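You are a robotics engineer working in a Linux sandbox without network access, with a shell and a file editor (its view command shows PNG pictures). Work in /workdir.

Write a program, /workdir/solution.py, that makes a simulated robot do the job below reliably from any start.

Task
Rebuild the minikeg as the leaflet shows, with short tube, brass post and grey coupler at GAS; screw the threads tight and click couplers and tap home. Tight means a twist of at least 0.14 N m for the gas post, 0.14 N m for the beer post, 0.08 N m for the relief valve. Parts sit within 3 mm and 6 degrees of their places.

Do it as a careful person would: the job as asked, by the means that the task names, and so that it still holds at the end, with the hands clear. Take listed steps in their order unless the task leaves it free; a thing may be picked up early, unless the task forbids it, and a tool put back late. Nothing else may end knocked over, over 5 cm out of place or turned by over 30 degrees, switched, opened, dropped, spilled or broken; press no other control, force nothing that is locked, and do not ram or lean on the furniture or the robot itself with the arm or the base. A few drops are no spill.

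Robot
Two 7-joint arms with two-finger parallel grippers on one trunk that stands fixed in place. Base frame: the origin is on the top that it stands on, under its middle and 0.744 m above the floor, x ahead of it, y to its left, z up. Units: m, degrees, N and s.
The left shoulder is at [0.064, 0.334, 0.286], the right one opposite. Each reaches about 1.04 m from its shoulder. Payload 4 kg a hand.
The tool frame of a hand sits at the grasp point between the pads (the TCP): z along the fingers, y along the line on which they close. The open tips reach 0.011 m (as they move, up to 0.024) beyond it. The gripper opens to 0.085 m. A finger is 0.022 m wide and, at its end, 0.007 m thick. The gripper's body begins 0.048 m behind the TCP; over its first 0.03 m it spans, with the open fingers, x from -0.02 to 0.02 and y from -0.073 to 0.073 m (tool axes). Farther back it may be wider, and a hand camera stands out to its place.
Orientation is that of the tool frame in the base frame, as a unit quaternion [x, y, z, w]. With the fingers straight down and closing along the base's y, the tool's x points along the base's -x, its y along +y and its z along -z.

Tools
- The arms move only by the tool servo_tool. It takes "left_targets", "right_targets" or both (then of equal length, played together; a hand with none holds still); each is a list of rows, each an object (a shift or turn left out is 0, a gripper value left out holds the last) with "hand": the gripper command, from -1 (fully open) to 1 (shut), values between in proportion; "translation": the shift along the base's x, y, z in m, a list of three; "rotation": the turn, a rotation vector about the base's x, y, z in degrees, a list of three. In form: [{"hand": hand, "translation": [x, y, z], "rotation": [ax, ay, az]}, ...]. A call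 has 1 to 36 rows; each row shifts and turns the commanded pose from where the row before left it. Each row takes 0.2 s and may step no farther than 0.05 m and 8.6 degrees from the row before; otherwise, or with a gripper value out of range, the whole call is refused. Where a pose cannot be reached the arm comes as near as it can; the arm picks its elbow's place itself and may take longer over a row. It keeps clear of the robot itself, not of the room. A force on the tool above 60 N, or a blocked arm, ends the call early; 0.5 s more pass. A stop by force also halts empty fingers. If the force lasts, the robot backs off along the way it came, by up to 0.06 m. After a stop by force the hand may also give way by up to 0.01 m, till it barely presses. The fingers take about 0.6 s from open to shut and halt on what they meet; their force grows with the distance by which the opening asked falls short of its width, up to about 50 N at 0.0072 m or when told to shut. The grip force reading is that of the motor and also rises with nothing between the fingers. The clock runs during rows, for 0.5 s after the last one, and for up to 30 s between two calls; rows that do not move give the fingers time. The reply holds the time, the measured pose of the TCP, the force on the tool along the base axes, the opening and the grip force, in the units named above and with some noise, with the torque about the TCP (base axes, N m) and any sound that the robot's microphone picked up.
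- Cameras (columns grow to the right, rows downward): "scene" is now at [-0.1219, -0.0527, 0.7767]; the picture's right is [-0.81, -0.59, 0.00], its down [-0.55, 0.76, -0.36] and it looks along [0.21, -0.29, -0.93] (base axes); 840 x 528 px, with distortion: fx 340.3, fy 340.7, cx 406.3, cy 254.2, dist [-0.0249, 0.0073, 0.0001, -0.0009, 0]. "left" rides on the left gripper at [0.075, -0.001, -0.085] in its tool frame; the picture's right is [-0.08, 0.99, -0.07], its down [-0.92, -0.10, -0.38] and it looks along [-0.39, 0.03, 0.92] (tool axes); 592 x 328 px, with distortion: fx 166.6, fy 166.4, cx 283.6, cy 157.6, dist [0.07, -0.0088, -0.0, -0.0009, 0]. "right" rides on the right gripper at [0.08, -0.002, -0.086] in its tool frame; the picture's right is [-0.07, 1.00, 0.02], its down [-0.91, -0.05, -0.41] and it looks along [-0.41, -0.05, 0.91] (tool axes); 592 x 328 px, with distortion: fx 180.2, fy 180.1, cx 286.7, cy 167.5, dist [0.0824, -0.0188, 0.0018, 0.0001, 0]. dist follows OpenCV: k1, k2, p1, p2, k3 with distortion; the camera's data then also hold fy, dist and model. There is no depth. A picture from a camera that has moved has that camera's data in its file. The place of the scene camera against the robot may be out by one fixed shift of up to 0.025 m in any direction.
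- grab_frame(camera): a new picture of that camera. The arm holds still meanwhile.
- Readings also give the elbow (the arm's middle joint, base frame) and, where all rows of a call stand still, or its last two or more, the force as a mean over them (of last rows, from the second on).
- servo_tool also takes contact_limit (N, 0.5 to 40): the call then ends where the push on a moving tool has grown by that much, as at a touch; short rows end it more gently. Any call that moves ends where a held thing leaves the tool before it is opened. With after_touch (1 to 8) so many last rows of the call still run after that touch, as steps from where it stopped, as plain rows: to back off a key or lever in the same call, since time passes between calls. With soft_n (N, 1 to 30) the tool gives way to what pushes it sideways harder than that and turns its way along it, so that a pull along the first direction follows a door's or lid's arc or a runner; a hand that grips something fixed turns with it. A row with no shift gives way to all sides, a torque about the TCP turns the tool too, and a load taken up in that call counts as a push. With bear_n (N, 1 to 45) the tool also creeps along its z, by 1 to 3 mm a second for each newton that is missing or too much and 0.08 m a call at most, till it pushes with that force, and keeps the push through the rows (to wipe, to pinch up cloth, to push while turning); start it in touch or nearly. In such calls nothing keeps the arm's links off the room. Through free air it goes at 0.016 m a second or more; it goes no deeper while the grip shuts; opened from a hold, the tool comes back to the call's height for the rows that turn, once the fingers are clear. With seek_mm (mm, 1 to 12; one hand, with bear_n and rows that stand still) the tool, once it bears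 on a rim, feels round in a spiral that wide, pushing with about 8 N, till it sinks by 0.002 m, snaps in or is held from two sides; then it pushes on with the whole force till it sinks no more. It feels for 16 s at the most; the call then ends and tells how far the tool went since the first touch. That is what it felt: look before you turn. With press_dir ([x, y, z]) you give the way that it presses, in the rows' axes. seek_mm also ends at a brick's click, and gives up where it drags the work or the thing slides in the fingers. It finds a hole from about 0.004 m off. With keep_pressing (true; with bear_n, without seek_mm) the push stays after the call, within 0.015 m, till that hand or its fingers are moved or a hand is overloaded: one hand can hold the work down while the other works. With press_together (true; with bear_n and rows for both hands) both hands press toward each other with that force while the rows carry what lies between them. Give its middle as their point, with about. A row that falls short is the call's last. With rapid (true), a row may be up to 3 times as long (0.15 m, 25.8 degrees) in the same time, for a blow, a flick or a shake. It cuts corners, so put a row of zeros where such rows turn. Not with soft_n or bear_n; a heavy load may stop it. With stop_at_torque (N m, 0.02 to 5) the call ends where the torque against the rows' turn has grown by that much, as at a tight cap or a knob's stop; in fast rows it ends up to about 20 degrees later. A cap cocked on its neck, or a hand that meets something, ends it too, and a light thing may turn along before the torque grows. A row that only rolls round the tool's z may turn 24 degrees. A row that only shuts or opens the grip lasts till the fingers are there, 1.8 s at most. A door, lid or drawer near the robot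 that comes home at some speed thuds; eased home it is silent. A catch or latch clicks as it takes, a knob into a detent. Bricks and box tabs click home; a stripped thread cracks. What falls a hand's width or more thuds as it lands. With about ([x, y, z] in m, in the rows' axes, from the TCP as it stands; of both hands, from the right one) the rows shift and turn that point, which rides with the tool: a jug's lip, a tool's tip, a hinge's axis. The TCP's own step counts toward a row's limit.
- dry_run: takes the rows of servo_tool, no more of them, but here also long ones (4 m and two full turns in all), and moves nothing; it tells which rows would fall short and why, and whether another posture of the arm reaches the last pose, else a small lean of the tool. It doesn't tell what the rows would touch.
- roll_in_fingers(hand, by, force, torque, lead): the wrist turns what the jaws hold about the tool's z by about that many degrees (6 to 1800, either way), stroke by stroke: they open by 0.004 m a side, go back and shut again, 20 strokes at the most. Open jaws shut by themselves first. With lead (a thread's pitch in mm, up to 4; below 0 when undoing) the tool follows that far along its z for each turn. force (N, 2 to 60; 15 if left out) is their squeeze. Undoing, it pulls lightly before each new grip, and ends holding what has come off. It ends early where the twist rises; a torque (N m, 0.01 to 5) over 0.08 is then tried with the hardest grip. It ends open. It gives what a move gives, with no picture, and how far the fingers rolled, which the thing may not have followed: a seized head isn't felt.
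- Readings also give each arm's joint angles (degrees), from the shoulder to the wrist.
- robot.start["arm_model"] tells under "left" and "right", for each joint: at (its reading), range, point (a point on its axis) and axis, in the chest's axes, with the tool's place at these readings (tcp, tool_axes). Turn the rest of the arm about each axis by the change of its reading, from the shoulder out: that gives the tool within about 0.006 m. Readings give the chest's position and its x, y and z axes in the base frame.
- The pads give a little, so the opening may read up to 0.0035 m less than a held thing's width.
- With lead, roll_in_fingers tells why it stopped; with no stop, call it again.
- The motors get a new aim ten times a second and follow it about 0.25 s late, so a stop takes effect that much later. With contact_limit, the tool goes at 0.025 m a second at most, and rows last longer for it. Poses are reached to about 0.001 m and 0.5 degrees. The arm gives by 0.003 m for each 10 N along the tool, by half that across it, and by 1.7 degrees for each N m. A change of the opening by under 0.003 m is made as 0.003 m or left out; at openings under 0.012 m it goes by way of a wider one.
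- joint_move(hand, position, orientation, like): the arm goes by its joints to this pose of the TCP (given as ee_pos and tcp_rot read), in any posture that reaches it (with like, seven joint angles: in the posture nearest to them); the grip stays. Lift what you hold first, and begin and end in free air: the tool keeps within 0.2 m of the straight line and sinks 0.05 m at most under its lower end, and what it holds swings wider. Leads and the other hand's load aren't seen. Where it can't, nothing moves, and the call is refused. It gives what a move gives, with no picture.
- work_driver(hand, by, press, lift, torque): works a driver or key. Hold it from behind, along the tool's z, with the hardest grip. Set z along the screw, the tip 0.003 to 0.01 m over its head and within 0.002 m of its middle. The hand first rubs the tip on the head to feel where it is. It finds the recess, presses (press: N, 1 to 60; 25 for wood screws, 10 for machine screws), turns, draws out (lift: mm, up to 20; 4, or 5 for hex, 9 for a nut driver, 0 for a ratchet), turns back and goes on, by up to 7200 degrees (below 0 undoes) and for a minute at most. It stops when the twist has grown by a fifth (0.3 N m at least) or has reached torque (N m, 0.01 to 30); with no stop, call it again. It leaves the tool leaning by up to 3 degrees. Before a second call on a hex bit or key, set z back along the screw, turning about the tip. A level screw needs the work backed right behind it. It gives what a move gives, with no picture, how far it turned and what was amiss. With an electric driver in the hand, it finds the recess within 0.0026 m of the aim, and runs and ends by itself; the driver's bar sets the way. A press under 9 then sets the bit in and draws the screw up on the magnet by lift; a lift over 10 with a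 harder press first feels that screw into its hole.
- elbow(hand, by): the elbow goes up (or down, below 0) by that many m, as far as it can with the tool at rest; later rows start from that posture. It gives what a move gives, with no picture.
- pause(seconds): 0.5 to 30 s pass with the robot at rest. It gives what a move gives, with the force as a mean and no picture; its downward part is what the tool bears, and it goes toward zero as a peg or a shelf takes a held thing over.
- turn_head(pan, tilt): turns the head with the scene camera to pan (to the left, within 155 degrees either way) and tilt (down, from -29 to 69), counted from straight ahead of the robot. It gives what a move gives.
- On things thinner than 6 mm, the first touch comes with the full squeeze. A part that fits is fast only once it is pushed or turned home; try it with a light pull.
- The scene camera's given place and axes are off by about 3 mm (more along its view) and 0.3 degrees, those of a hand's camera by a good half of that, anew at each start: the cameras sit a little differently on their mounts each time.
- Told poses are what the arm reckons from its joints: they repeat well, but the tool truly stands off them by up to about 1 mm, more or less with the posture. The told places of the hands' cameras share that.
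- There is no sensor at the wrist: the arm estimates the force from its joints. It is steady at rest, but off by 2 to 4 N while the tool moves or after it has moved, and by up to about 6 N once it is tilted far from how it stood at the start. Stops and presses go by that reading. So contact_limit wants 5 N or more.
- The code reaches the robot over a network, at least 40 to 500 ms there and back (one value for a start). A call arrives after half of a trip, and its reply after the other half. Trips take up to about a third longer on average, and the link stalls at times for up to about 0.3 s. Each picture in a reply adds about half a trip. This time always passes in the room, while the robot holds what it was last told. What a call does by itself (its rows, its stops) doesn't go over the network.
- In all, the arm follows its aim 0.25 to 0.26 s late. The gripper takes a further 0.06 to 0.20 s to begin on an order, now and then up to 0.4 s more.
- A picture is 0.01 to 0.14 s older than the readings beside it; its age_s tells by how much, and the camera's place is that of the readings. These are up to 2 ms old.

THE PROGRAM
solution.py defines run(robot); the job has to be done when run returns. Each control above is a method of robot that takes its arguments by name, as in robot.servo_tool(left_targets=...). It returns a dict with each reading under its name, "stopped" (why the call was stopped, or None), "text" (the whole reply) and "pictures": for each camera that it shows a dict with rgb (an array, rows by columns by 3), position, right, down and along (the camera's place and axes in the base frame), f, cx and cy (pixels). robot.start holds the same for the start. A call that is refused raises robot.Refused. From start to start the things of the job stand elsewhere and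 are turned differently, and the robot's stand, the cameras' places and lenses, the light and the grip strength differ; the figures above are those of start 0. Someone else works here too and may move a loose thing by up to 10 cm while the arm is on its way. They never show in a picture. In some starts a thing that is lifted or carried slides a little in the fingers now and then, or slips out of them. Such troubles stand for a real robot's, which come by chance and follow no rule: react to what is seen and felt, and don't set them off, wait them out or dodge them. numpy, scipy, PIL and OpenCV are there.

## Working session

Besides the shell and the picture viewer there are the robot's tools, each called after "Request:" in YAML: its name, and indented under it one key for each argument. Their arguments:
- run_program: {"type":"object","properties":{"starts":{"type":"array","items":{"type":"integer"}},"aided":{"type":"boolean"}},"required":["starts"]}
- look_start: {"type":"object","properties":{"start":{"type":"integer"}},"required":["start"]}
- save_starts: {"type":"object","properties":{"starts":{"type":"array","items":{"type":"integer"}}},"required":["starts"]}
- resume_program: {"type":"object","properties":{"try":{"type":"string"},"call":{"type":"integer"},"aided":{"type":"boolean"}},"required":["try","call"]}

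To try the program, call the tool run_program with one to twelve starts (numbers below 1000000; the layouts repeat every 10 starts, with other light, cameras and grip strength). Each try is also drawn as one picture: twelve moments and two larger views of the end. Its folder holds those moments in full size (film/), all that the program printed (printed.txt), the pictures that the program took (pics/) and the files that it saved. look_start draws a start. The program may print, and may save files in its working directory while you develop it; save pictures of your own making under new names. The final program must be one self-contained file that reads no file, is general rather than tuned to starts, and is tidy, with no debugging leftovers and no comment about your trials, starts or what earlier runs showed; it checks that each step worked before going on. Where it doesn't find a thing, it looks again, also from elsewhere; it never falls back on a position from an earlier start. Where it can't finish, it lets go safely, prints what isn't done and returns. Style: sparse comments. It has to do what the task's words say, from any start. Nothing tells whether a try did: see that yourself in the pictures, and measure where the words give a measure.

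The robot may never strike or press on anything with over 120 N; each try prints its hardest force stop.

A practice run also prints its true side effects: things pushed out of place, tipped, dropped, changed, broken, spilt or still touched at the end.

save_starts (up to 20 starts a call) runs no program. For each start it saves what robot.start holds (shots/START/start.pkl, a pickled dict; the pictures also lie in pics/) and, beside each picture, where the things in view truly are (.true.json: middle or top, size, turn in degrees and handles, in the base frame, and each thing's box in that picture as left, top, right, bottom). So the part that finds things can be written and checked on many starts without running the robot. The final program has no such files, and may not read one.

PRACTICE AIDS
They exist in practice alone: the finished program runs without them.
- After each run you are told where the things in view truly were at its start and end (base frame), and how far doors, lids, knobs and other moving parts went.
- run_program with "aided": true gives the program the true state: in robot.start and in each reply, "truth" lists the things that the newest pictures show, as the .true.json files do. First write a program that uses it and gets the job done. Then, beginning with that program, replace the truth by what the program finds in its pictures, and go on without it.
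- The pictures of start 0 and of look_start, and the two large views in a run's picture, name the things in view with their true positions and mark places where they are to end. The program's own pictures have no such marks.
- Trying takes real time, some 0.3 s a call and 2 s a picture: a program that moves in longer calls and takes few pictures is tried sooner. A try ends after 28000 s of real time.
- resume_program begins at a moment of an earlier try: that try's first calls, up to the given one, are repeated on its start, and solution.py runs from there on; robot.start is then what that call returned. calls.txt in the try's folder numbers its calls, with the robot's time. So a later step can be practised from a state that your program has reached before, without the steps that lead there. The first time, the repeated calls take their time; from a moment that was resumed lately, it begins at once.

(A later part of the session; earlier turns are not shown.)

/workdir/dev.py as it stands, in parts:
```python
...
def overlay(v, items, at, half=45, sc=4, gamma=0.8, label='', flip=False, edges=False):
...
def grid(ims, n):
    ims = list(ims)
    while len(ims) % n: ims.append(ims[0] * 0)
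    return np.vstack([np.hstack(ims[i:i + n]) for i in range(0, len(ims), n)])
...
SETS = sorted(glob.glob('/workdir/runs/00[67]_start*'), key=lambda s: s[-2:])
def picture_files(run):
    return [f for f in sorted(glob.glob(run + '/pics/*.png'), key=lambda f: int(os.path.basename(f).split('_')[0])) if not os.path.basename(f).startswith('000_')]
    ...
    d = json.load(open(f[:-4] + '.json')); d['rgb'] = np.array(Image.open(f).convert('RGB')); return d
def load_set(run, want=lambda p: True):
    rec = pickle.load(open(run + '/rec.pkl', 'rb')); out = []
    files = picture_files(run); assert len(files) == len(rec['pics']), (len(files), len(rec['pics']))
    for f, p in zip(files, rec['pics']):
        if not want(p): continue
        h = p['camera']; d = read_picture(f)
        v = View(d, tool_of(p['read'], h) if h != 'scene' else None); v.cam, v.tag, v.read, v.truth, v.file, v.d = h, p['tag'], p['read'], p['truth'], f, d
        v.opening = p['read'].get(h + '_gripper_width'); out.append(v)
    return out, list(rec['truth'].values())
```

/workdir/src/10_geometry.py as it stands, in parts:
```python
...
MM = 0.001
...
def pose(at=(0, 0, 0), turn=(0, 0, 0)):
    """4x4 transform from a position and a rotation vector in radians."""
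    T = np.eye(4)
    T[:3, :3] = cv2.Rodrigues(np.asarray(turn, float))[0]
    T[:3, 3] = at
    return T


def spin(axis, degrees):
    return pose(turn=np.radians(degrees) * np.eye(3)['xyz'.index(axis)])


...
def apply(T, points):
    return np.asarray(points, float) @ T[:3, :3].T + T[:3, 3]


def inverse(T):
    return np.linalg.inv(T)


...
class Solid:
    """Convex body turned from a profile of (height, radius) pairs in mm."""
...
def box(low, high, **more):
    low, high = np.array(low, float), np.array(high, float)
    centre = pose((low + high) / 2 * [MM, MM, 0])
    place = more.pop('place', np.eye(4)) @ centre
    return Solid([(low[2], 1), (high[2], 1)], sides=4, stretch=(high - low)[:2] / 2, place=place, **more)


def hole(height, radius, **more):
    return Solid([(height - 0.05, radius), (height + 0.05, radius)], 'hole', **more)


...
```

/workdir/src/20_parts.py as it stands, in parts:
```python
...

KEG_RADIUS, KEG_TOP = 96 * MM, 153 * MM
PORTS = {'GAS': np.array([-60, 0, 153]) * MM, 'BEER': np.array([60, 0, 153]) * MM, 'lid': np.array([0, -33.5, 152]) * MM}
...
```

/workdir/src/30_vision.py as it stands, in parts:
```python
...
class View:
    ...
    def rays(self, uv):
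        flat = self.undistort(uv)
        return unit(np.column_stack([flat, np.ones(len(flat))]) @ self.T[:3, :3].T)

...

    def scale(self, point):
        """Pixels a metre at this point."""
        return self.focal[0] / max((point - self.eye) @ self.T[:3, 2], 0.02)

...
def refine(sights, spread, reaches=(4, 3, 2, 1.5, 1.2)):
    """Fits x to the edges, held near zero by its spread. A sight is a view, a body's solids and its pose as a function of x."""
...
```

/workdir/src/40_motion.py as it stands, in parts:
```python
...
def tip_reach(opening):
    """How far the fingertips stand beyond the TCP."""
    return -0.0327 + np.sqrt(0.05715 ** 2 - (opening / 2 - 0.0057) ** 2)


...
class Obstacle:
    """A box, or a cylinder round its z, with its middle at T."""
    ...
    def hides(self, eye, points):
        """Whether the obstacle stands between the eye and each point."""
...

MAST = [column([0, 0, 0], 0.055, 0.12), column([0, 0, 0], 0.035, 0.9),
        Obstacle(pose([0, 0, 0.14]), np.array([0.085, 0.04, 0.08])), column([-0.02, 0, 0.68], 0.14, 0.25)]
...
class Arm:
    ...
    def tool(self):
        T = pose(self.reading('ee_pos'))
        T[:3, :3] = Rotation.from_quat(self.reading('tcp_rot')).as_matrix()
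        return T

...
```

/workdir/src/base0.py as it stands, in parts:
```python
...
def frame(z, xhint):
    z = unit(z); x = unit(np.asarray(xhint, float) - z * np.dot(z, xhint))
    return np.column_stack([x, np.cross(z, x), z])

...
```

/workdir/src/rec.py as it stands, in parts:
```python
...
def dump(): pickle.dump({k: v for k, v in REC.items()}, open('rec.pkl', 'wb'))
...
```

View /workdir/v/a.png

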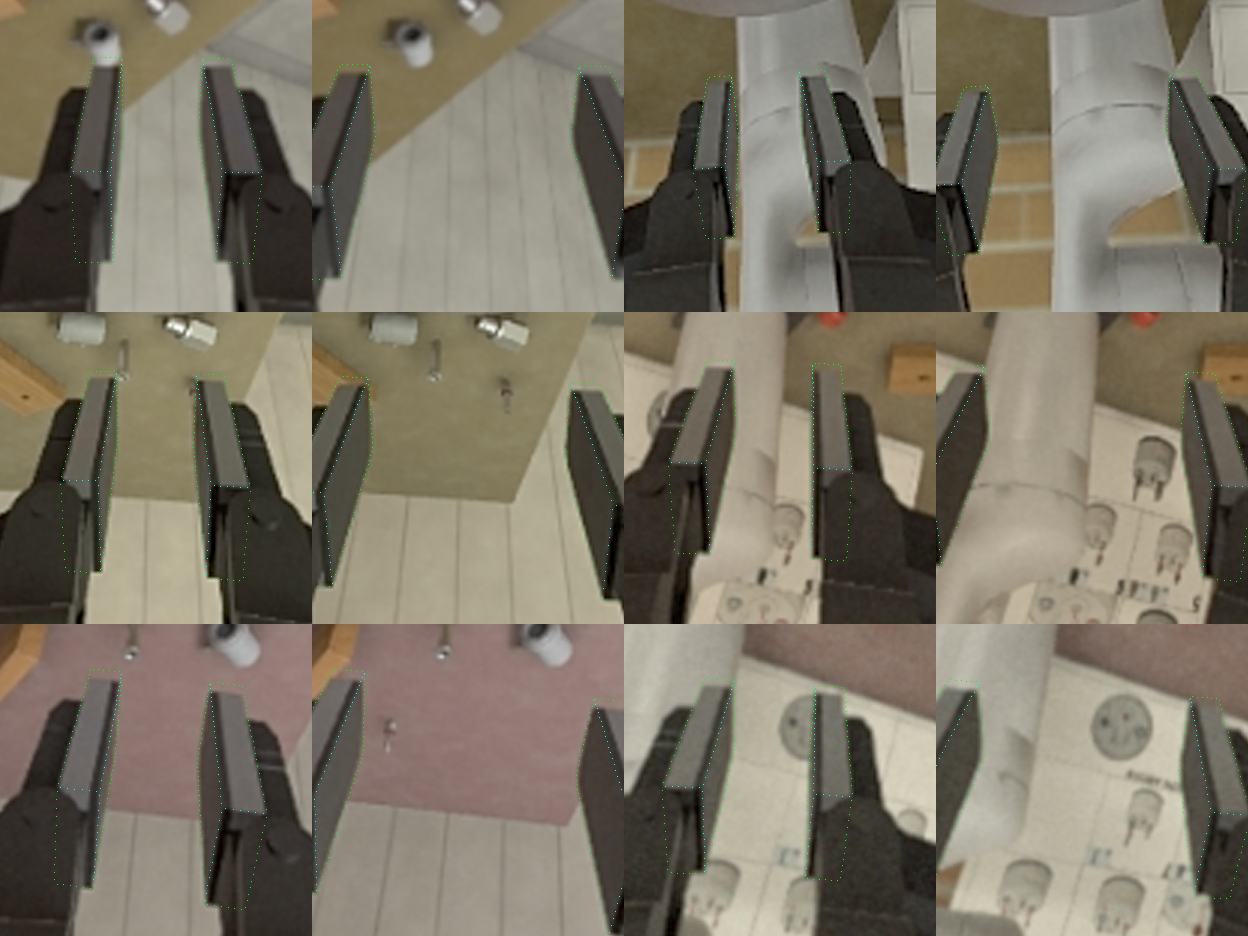

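```bash
cd /workdir && cat > t6.py <<'E'
from dev import *
np.set_printoptions(precision=2,suppress=True,linewidth=170)
def port(sx): 
    p=pose([sx*.058,0,0]); return [Solid([(141.4,16),(142.2,16)],place=p),Solid([(142.2,9.15),(152.3,9.15),(153.4,8)],place=p,weight=.3),hole(152,5.3,place=p)]
sol=port(1)+port(-1)
R=[];P=[];L=[];C={}
def padplace(x,v,s):
    # x: tip, length, thickness, half width, inner face
    tip=tip_reach(v.opening)+x[0]; ln=.0375+x[1]; th=.007+x[2]; hx=.011+x[3]; a=v.opening/2+x[4]
    return pose([0,s*(a+th/2),tip-ln/2])@np.diag([hx/.011,th/.007,ln/.0375,1])
B=[box((-11,-3.5,-18.75),(11,3.5,18.75))]
PS=[]
for run in SETS:
    A,truth=load_set(run,lambda p:p['tag'] in('keg','pads')); V=[v for v in A if v.tag=='keg']
    k=[t for t in truth if t['name']=='party minikeg'][0]; K=pose([*k['centre'][:2],k['foot_top_z'][0]])@spin('z',k['yaw'])
    def body(x,v):
        o=4 if v.cam=='left' else 10
        return v.tool@inverse(pose(x[o:o+3],x[o+3:o+6]))@inverse(v.tool)@pose(x[:3])@K@spin('z',x[3])
    sp=[.002,.002,.02,.5]+[.003]*3+[.003]*3+[.003]*3+[.003]*3
    S=[(v,sol,lambda x,v=v:body(x,v)) for v in V]
    y=refine(S,sp,(6,5,4,3,2,1.5,1.2,1.2))
    print(run[-2:],'keg',y[:3]*1000,round(y[3],2),'L',y[4:7]*1000,np.degrees(y[7:10]),'R',y[10:13]*1000,np.degrees(y[13:16])); R.append(y)
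    for cam,o in(('left',4),('right',10)):
        W=[v for v in A if v.cam==cam][-3:]; fix=pose(y[o:o+3],y[o+3:o+6]); C[run[-2:],cam]=fix
        S=[(v,B,lambda x,v=v,s=s,fix=fix:v.tool@inverse(fix)@padplace(x,v,s)) for v in W for s in(-1,1)]; PS+=S
        x=refine(S,[.002]*5,(3,3,2,1.5,1.2)); P.append(x*1000); print('     pads',cam,x*1000)
R=np.array(R); print(R.mean(0)*1000,R.std(0)*1000); P=np.array(P); print(P.mean(0),P.std(0))
for i in range(3):
    print(i,refine([s for j,s in enumerate(PS) if j//2%3==i],[.002]*5,(3,3,2,1.5,1.2))*1000)
x=refine(PS,[.002]*5,(3,3,2,1.5,1.2)); print(x*1000)
for j in range(0,len(PS),10):
    v,s,pl=PS[j]; L.append(overlay(v,[(s,pl(x)),(s,PS[j+1][2](x))],apply(v.tool,[0,-v.opening/2,0]),35,4.4,0.6))
cv2.imwrite('v/a.png',grid(L,4)); pickle.dump(C,open('camfix.pkl','wb'))
E
time python3 t6.py
```

```text
20 keg [ 0.7   0.36 -0.37] -0.28 L [ 1.63 -1.06  2.2 ] [0.03 0.11 0.09] R [-1.45  2.6   3.26] [-0.04  0.02 -0.1 ]
     pads left [-0.83 -2.07  0.18 -0.72 -0.01]
     pads right [-1.09 -1.83 -0.06 -0.5  -0.25]
21 keg [ 0.44  0.17 -0.08] 0.18 L [0.75 0.67 2.46] [-0.03 -0.02  0.06] R [ 0.44  3.69 -0.5 ] [ 0.02  0.07 -0.01]
     pads left [-1.57 -2.33 -0.18 -0.41 -0.26]
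     pads right [ 2.26  0.7  -1.07  0.29  0.46]
22 keg [0.85 0.3  0.37] -0.02 L [ 3.56 -0.46 -0.72] [ 0.02  0.08 -0.01] R [0.69 3.81 0.61] [-0.04  0.05  0.03]
     pads left [-1.37 -1.37 -0.19 -0.31  0.05]
     pads right [ 0.51  0.87 -1.13  0.05  0.36]
23 keg [-0.34 -0.78 -0.24] -0.18 L [ 2.35 -0.38 -1.23] [-0.   -0.07  0.01] R [0.87 2.27 0.45] [ 0.02 -0.01 -0.05]
     pads left [-1.87 -2.41 -0.17 -0.38  0.03]
     pads right [ 0.12 -1.33  0.31 -0.87 -0.15]
24 keg [-0.36  0.36 -0.28] -0.3 L [ 2.1   0.14 -1.1 ] [-0.04 -0.01 -0.08] R [ 0.02  1.06 -2.54] [-0.04 -0.01  0.08]
     pads left [-1.83 -1.34 -0.14 -0.43 -0.11]
     pads right [-0.74 -0.95 -0.33 -0.34  0.01]
25 keg [ 0.35 -0.3  -0.19] -0.11 L [ 0.53 -2.5  -0.82] [0.02 0.01 0.09] R [-0.78  0.87  2.02] [-0.09 -0.03 -0.09]
     pads left [ 0.63  0.19 -1.39  0.9   0.43]
     pads right [-1.42 -1.8   0.06 -0.6  -0.06]
26 keg [ 0.97 -0.32  0.57] -0.42 L [ 1.04 -1.29  0.02] [-0.02  0.06 -0.21] R [ 0.78  1.65 -0.58] [0.01 0.06 0.16]
     pads left [-2.49 -2.32 -0.18 -0.5  -0.15]
     pads right [ 1.23  0.77 -1.45  0.22  0.54]
27 keg [0.06 0.11 0.59] -0.29 L [ 1.56 -1.52  1.55] [-0.03 -0.02 -0.05] R [ 0.04  3.19 -1.2 ] [-0.03 -0.1   0.05]
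     pads left [-2.63 -1.85 -0.08 -0.6  -0.12]
     pads right [-0.97  0.05 -0.66 -0.01  0.17]
28 keg [-0.13  0.43  0.93] -0.11 L [ 3.44 -0.66  0.35] [-0.    0.05 -0.04] R [ 2.03  0.95 -4.23] [0.06 0.   0.03]
     pads left [-2.49 -2.19  0.01 -0.88 -0.25]
     pads right [-2.67 -2.63 -0.16 -0.46 -0.21]
29 keg [ 0.54 -0.2   0.37] 0.44 L [ 0.67 -1.11  1.09] [-0.04 -0.07  0.03] R [-1.09  2.3   0.54] [-0.11 -0.05  0.08]
     pads left [-1.13 -0.53 -0.44 -0.09  0.09]
     pads right [-2.29 -2.91 -0.47 -0.4   0.03]
[   0.31    0.01    0.17 -108.96    1.76   -0.82    0.38   -0.18    0.17   -0.18    0.15    2.24   -0.22   -0.42   -0.      0.35] [  0.46   0.38   0.43 245.31   1.04   0.85   1.31   0.42   1.03   1.53   0.99   1.04   2.04   0.86   0.84   1.35]
[-1.03 -1.26 -0.38 -0.3   0.03] [1.33 1.18 0.49 0.42 0.24]
0 [ 1.13  0.81 -1.71  0.92  0.68]
1 [-2.34 -2.5  -0.22 -0.82  0.  ]
2 [-1.88 -1.97  0.1  -0.81 -0.16]
[-1.59 -1.69 -0.08 -0.56 -0.08]
real	0m7.380s
user	0m7.260s
sys	0m0.312s
```

View /workdir/v/a.png

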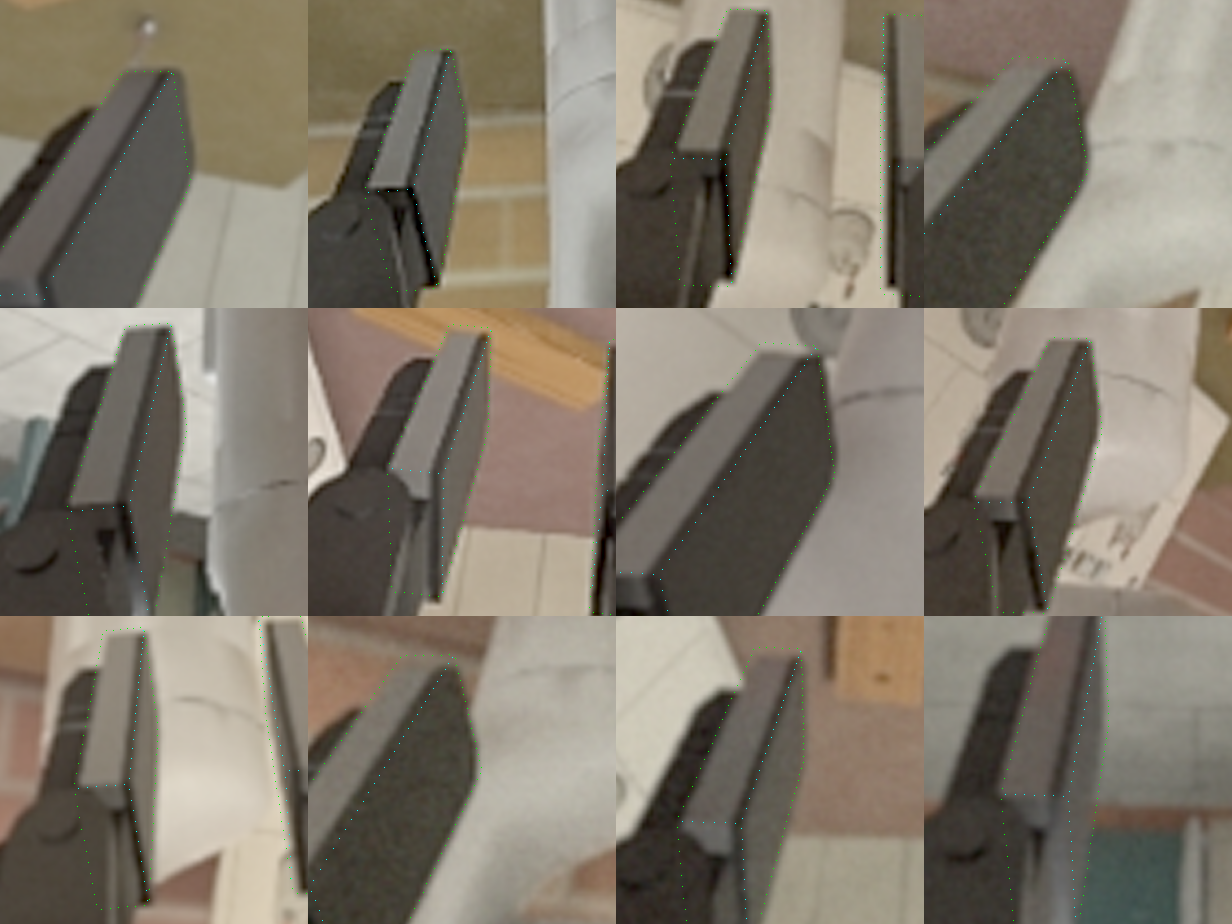

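```bash
cd /workdir
python3 - <<'E'
s=open('src/20_parts.py').read()
a=s.index('KEG_RADIUS, KEG_TOP')
s=s[:a]+'''KEG_RADIUS, KEG_TOP = 96 * MM, 142 * MM
PORTS = {'GAS': np.array([-58, 0, 153.4]) * MM, 'BEER': np.array([58, 0, 153.4]) * MM, 'lid': np.array([0, -32, 153]) * MM}


def port_shape(name, paint):
    place = pose(PORTS[name] * [1, 1, 0])
    return [Solid([(141.4, 16), (142.2, 16)], paint, place=place),
            Solid([(142.2, 9.15), (152.3, 9.15), (153.4, 8)], place=place, weight=0.3), hole(152, 5.3, place=place)]


PORT_SHAPES = {'GAS': port_shape('GAS', 'red'), 'BEER': port_shape('BEER', 'blue')}
'''
open('src/20_parts.py','w').write(s)
E
cat t2.py t4.py; cat > t5.py <<'E'
from dev import *
V,truth=load_set(SETS[int(sys.argv[1])],lambda p:p['tag'] in('head','survey'))
S=[v.rgb[::-1,::-1,::-1].astype(np.uint8) for v in V if v.tag=='survey']
cv2.imwrite('v/a.png',grid(S,3))
cv2.imwrite('v/b.png',grid([v.rgb[:,:,::-1].astype(np.uint8) for v in V if v.tag=='head'],2))
E
python3 t5.py 9
```

```text
from t1 import *
V=[load0(D+f'keg{i}.pkl','left') for i in range(4)]
def tri(V,px,at,half,sc):
    A=np.zeros((3,3)); b=np.zeros(3)
    for v,p in zip(V,px):
        if p is None: continue
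        u=v.project(np.array(at))+half-np.array(p)/sc; d=v.rays(u)[0]; M=np.eye(3)-np.outer(d,d); A+=M; b+=M@v.eye
    return np.linalg.solve(A,b)
K=pose([0.219,-0.206,-0.002])@spin('z',87)
at=[0.219,-0.206,0.16]
for n,px in dict(gas=[(426,261),(1168-720,236),(440,1008-720),(1157-720,1040-720)],beer=[(287,474),(963-720,540),(231,1245-720),(938-720,1214-720)],valve=[(302,327),(996-720,323),(283,1064-720),(1003-720,1080-720)],
   bring=[(291,474),(971-720,541),(238,1268-720),(945-720,1260-720)],bail1=[(460,393),(1224-720,411),(500,1138-720),(1222-720,1140-720)],bail2=[(427,446),(1183-720,488),(467,1203-720),(1188-720,1196-720)],bail3=[(395,337),(1130-720,336),(410,1080-720),(1133-720,1092-720)]).items():
    print(n,np.round(apply(inverse(K),tri(V,px,at,120,3))*1000,1))
def keg(px=56,ring0=136,ring1=138,rr=17,top=149,rb=9,hb=5.5,vy=33,v0=143,vtop=151,rv=8,hv=4.5):
    s=[]
    for sx in (-1,1):
        P=pose([sx*px*MM,0,0]); s+=[Solid([(ring0,rr),(ring1,rr)],place=P),Solid([(ring1,rb),(top,rb)],place=P),hole(top,hb,place=P)]
    P=pose([0,-vy*MM,0]); s+=[Solid([(v0,rv),(vtop,rv)],place=P),hole(vtop,hv,place=P)]
    return s
dims=dict(px=60,ring0=138,ring1=140,rr=17,top=153,rb=9.5,hb=5.5,vy=33,v0=146,vtop=153,rv=8,hv=4.5)
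s,T=dimfit(V,keg,dims,K,dims,[2,2,2,.1,.1,1])
L=[overlay(v,[(s,T)],apply(K,p),30,6,1,flip=True) for p in ([.06,0,.145],[0,-.033,.15]) for v in V]
def tap(b0=15,b1=38,h0=5,h1=7.5,top=73,sz=30,sr=3.5,sx=46,sz2=28,rb=10):
    d=np.array([sx,0,sz2-sz]); 
    return [Solid([(b0,rb),(b1,rb)]),Solid([(b1,h0),(top,h1)]),Solid([(0,sr),(np.linalg.norm(d),sr)],place=pose([0,0,sz*MM])@spin('y',np.degrees(np.arctan2(d[0],d[2]))))]
V=[load0(D+f'tap{i}.pkl','left') for i in range(2)]+[load0(D+'keg0.pkl','left')]
V=V[:2]
T=pose([0.242,0.111,0.023])@spin('z',65-90)@pose([-0.02,0,0])
dims=dict(b0=15,b1=38,h0=5,h1=7.5,top=73,sz=30,sr=3.5,sx=46,sz2=28)
x=refine(V,tap(**dims),lambda x,v:pose(x[:3])@T@spin('z',x[3]),[.003,.003,.002,5],(6,4,3,2)); T=pose(x[:3])@T@spin('z',x[3])
s,T=dimfit(V,tap,dims,T,dims,[2,2,.5,.1,.1,1]); print(T[:3,3])
L+=[overlay(v,[(s,T)],apply(T,[0.015,0,.04]),45,4,1,flip=True) for v in V]
V=[load0(D+f'short{i}.pkl','right') for i in range(2)]
T=pose([0.299,-0.376-.003,-.002]); dims=dict(r=4,f=2,bore=3.2)
x=refine(V,tube(**dims),lambda x,v:pose(x[:3])@T,[.003,.003,.002],(6,4,3,2)); T=pose(x[:3])@T
s,T=dimfit(V,tube,dims,T,dims,[2,2,2,.1,.1,1]); print(T[:3,3])
L+=[overlay(v,[(s,T)],apply(T,[0.0,0,.03]),30,6,1,flip=True) for v in V]
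cv2.imwrite('v/a.png',grid(L,4))
from dev import *
import time
class FR: 
    def __init__(s,n): s.start=pickle.load(open(f'shots/{n}/start.pkl','rb'))
class Sc:
    table_z=0
    def obstacles(s,skip): return [column([0.229,-0.302,0],0.096,0.15)]
    def inside_table(s,p): return np.ones(len(p))
link=Link(FR(0)); arms=[Arm(link,'left'),Arm(link,'right')]; P=Planner(arms,Sc())
for arm in arms:
    print(arm.name)
    for x in np.arange(0.5,-0.06,-0.05):
        t=time.time(); row=''
        for y in np.arange(0.3,-0.8,-0.05):
            n=len(P.approaches(arm,[from_above([x,y,0.2],a) for a in range(0,360,45)],0.04,0.08)); row+=str(n) if n else '.'
        print('%.2f'%x,row,round(time.time()-t,2))
a=P.approaches(arms[1],[from_above([0.3,0.1,0.04],a) for a in range(0,360,45)],0.04,0.08)
t=time.time(); print(np.degrees(P.route(arms[1],a[0].hover)).round(),time.time()-t)
```

View /workdir/v/a.png

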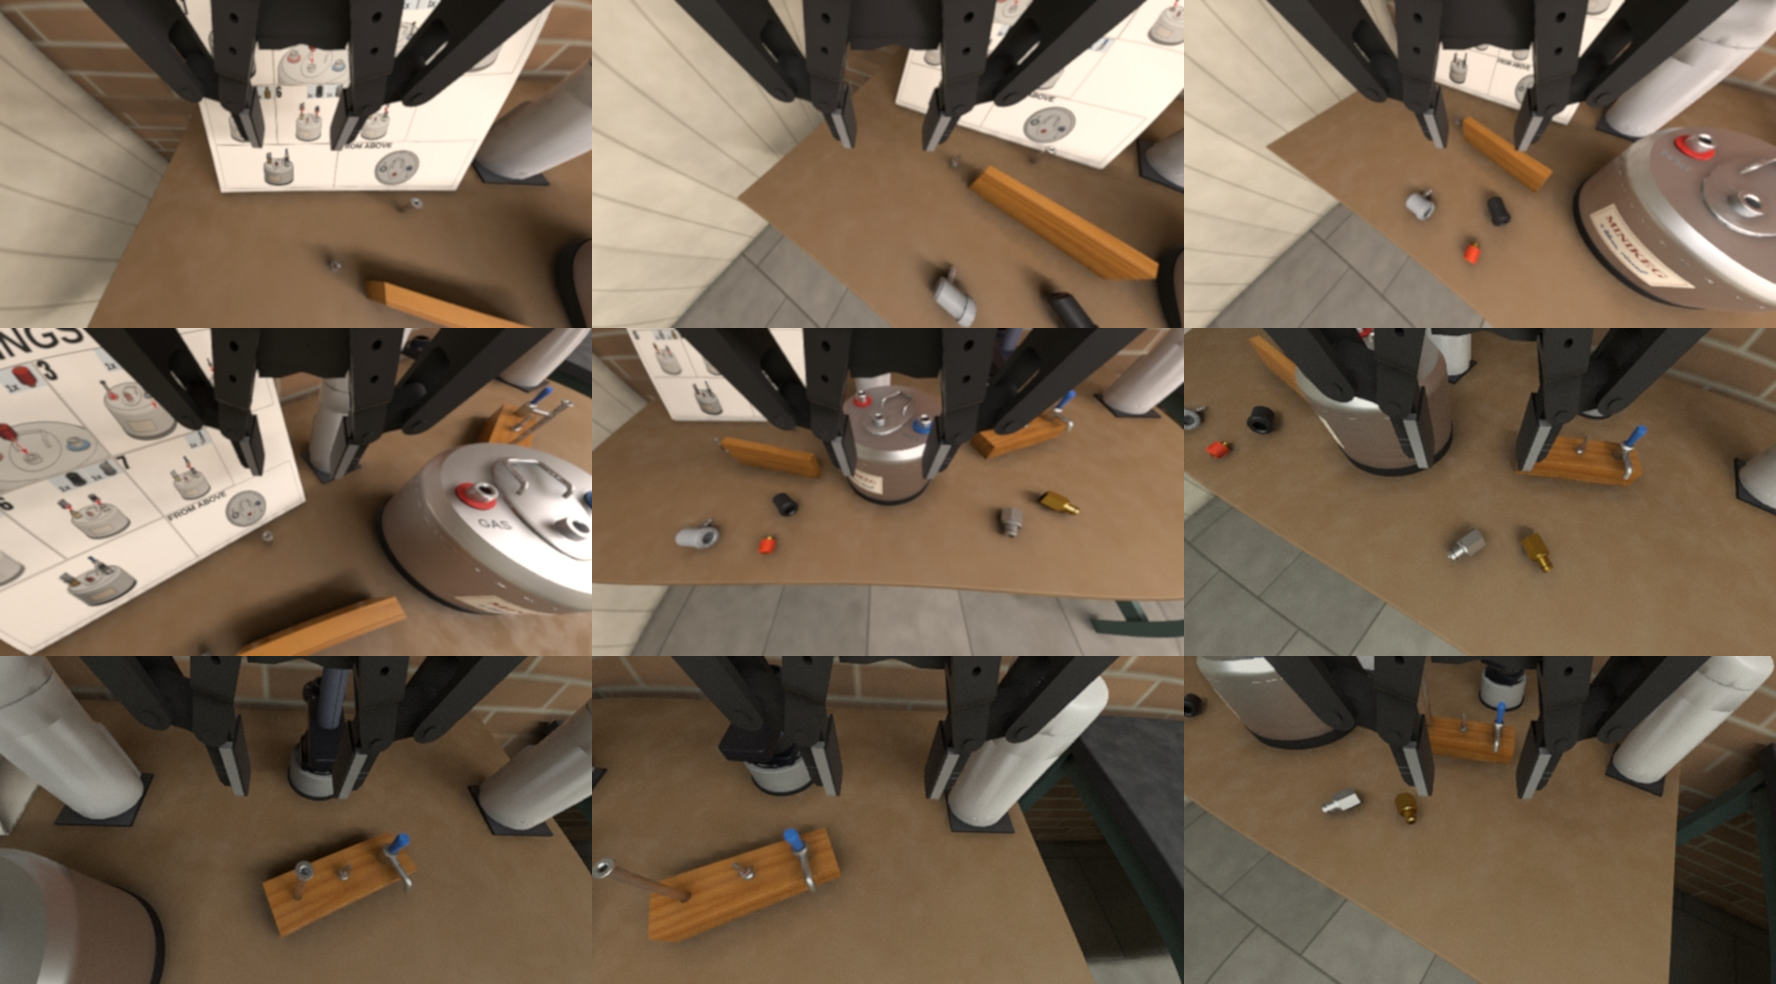

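View /workdir/v/b.png

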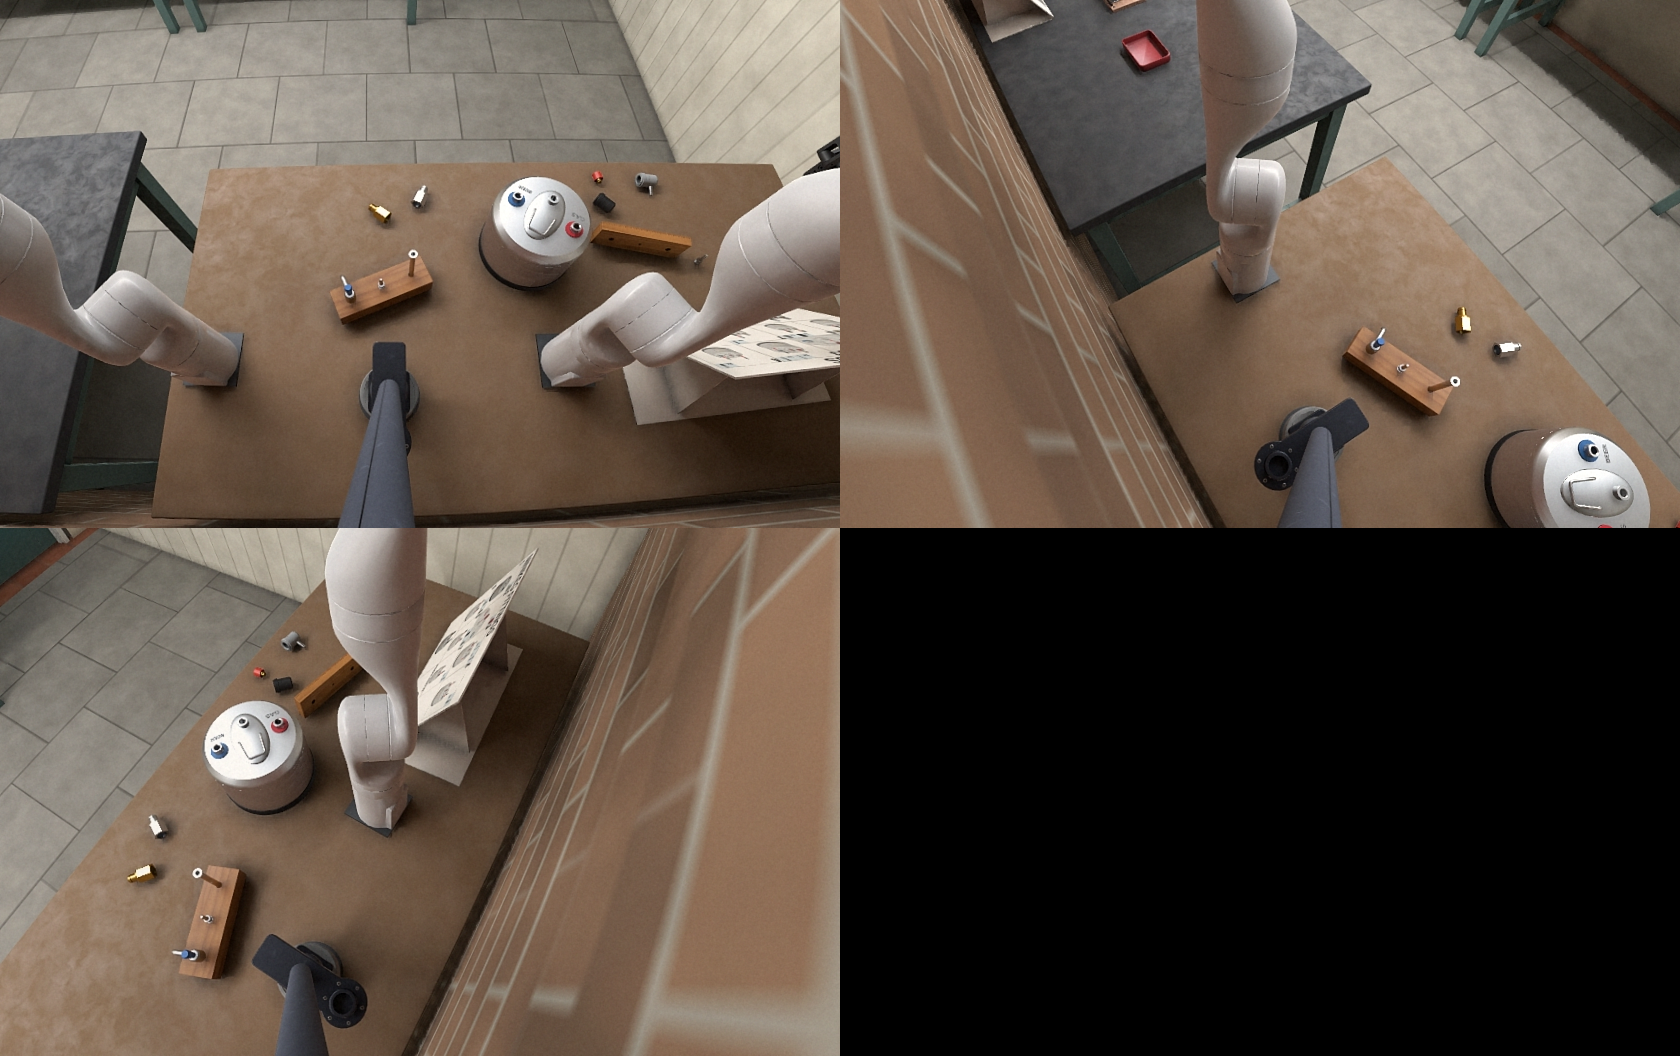

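```bash
cd /workdir && python3 - <<'E'
s=open('src/40_motion.py').read()
s=s.replace('''MAST = [''','''def finger_boxes(opening):
    """Boxes round what a hand's camera sees of its own gripper."""
    half, tip = opening / 2, tip_reach(opening)
    boxes = [Obstacle(pose([0, 0, -0.078]), np.array([0.022, 0.05, 0.033]))]
    for s in (-1, 1):
        near, far = np.array([0, s * (half + 0.012), tip - 0.04]), np.array([0, s * (0.032 + 0.13 * opening), -0.075])
        link = pose((near + far) / 2) @ spin('x', -np.degrees(np.arctan2(*(near - far)[1:])))
        boxes += [Obstacle(pose([0, s * (half + 0.0035), tip - 0.025]), np.array([0.012, 0.0047, 0.025])),
                  Obstacle(pose([0, s * (half + 0.011), tip - 0.03]), np.array([0.009, 0.007, 0.026])),
                  Obstacle(link, np.array([0.021, 0.017, np.linalg.norm(near - far) / 2 + 0.008]))]
    return boxes


MAST = [''',1)
open('src/40_motion.py','w').write(s)
s=open('src/30_vision.py').read()
s=s.replace('''    def scale(self, point):''','''    def hidden(self, obstacles, frame=np.eye(4)):
        """Mask of the pixels that show one of the obstacles, which are given in a frame."""
        columns, rows = -(-self.size // 4)
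        uv = np.stack(np.meshgrid(np.arange(columns), np.arange(rows)), -1) * 4 + 1.5
        eye, far = apply(inverse(frame), self.eye), apply(inverse(frame), self.eye + 3 * self.rays(uv))
        mask = np.any([o.hides(eye, far) for o in obstacles], axis=0).reshape(rows, columns).astype(np.float32)
        return cv2.resize(mask, None, fx=4, fy=4)[:self.size[1], :self.size[0]] > 0.2

    def scale(self, point):''')
open('src/30_vision.py','w').write(s)
s=open('dev.py').read()
s=s.replace("v.opening = p['read'].get(h + '_gripper_width'); out.append(v)","""v.opening = p['read'].get(h + '_gripper_width'); out.append(v)
        if h != 'scene' and fixed:
            v.T = v.tool @ CAMFIX[run[-2:], h] @ inverse(v.tool) @ v.T
            v.usable[v.hidden(finger_boxes(v.opening), v.tool)] = 0""").replace("want=lambda p: True):","want=lambda p: True, fixed=True):").replace("def picture_files","CAMFIX = pickle.load(open('/workdir/camfix.pkl', 'rb'))\ndef picture_files")
open('dev.py','w').write(s)
E
cat > t5.py <<'E'
from dev import *
L=[]
for run in SETS[::3]:
    V,truth=load_set(run,lambda p:p['tag'] in('pads','keg'))
    for v in V[-3:]:
        im=(255*(v.rgb[:,:,::-1]/255)**.6).astype(np.uint8); e=cv2.Canny((v.usable*255).astype(np.uint8),50,100)>0; im[e]=(0,255,0); L.append(im)
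cv2.imwrite('v/a.png',grid(L,3))
E
python3 t5.py
```

```text
(no output)
```

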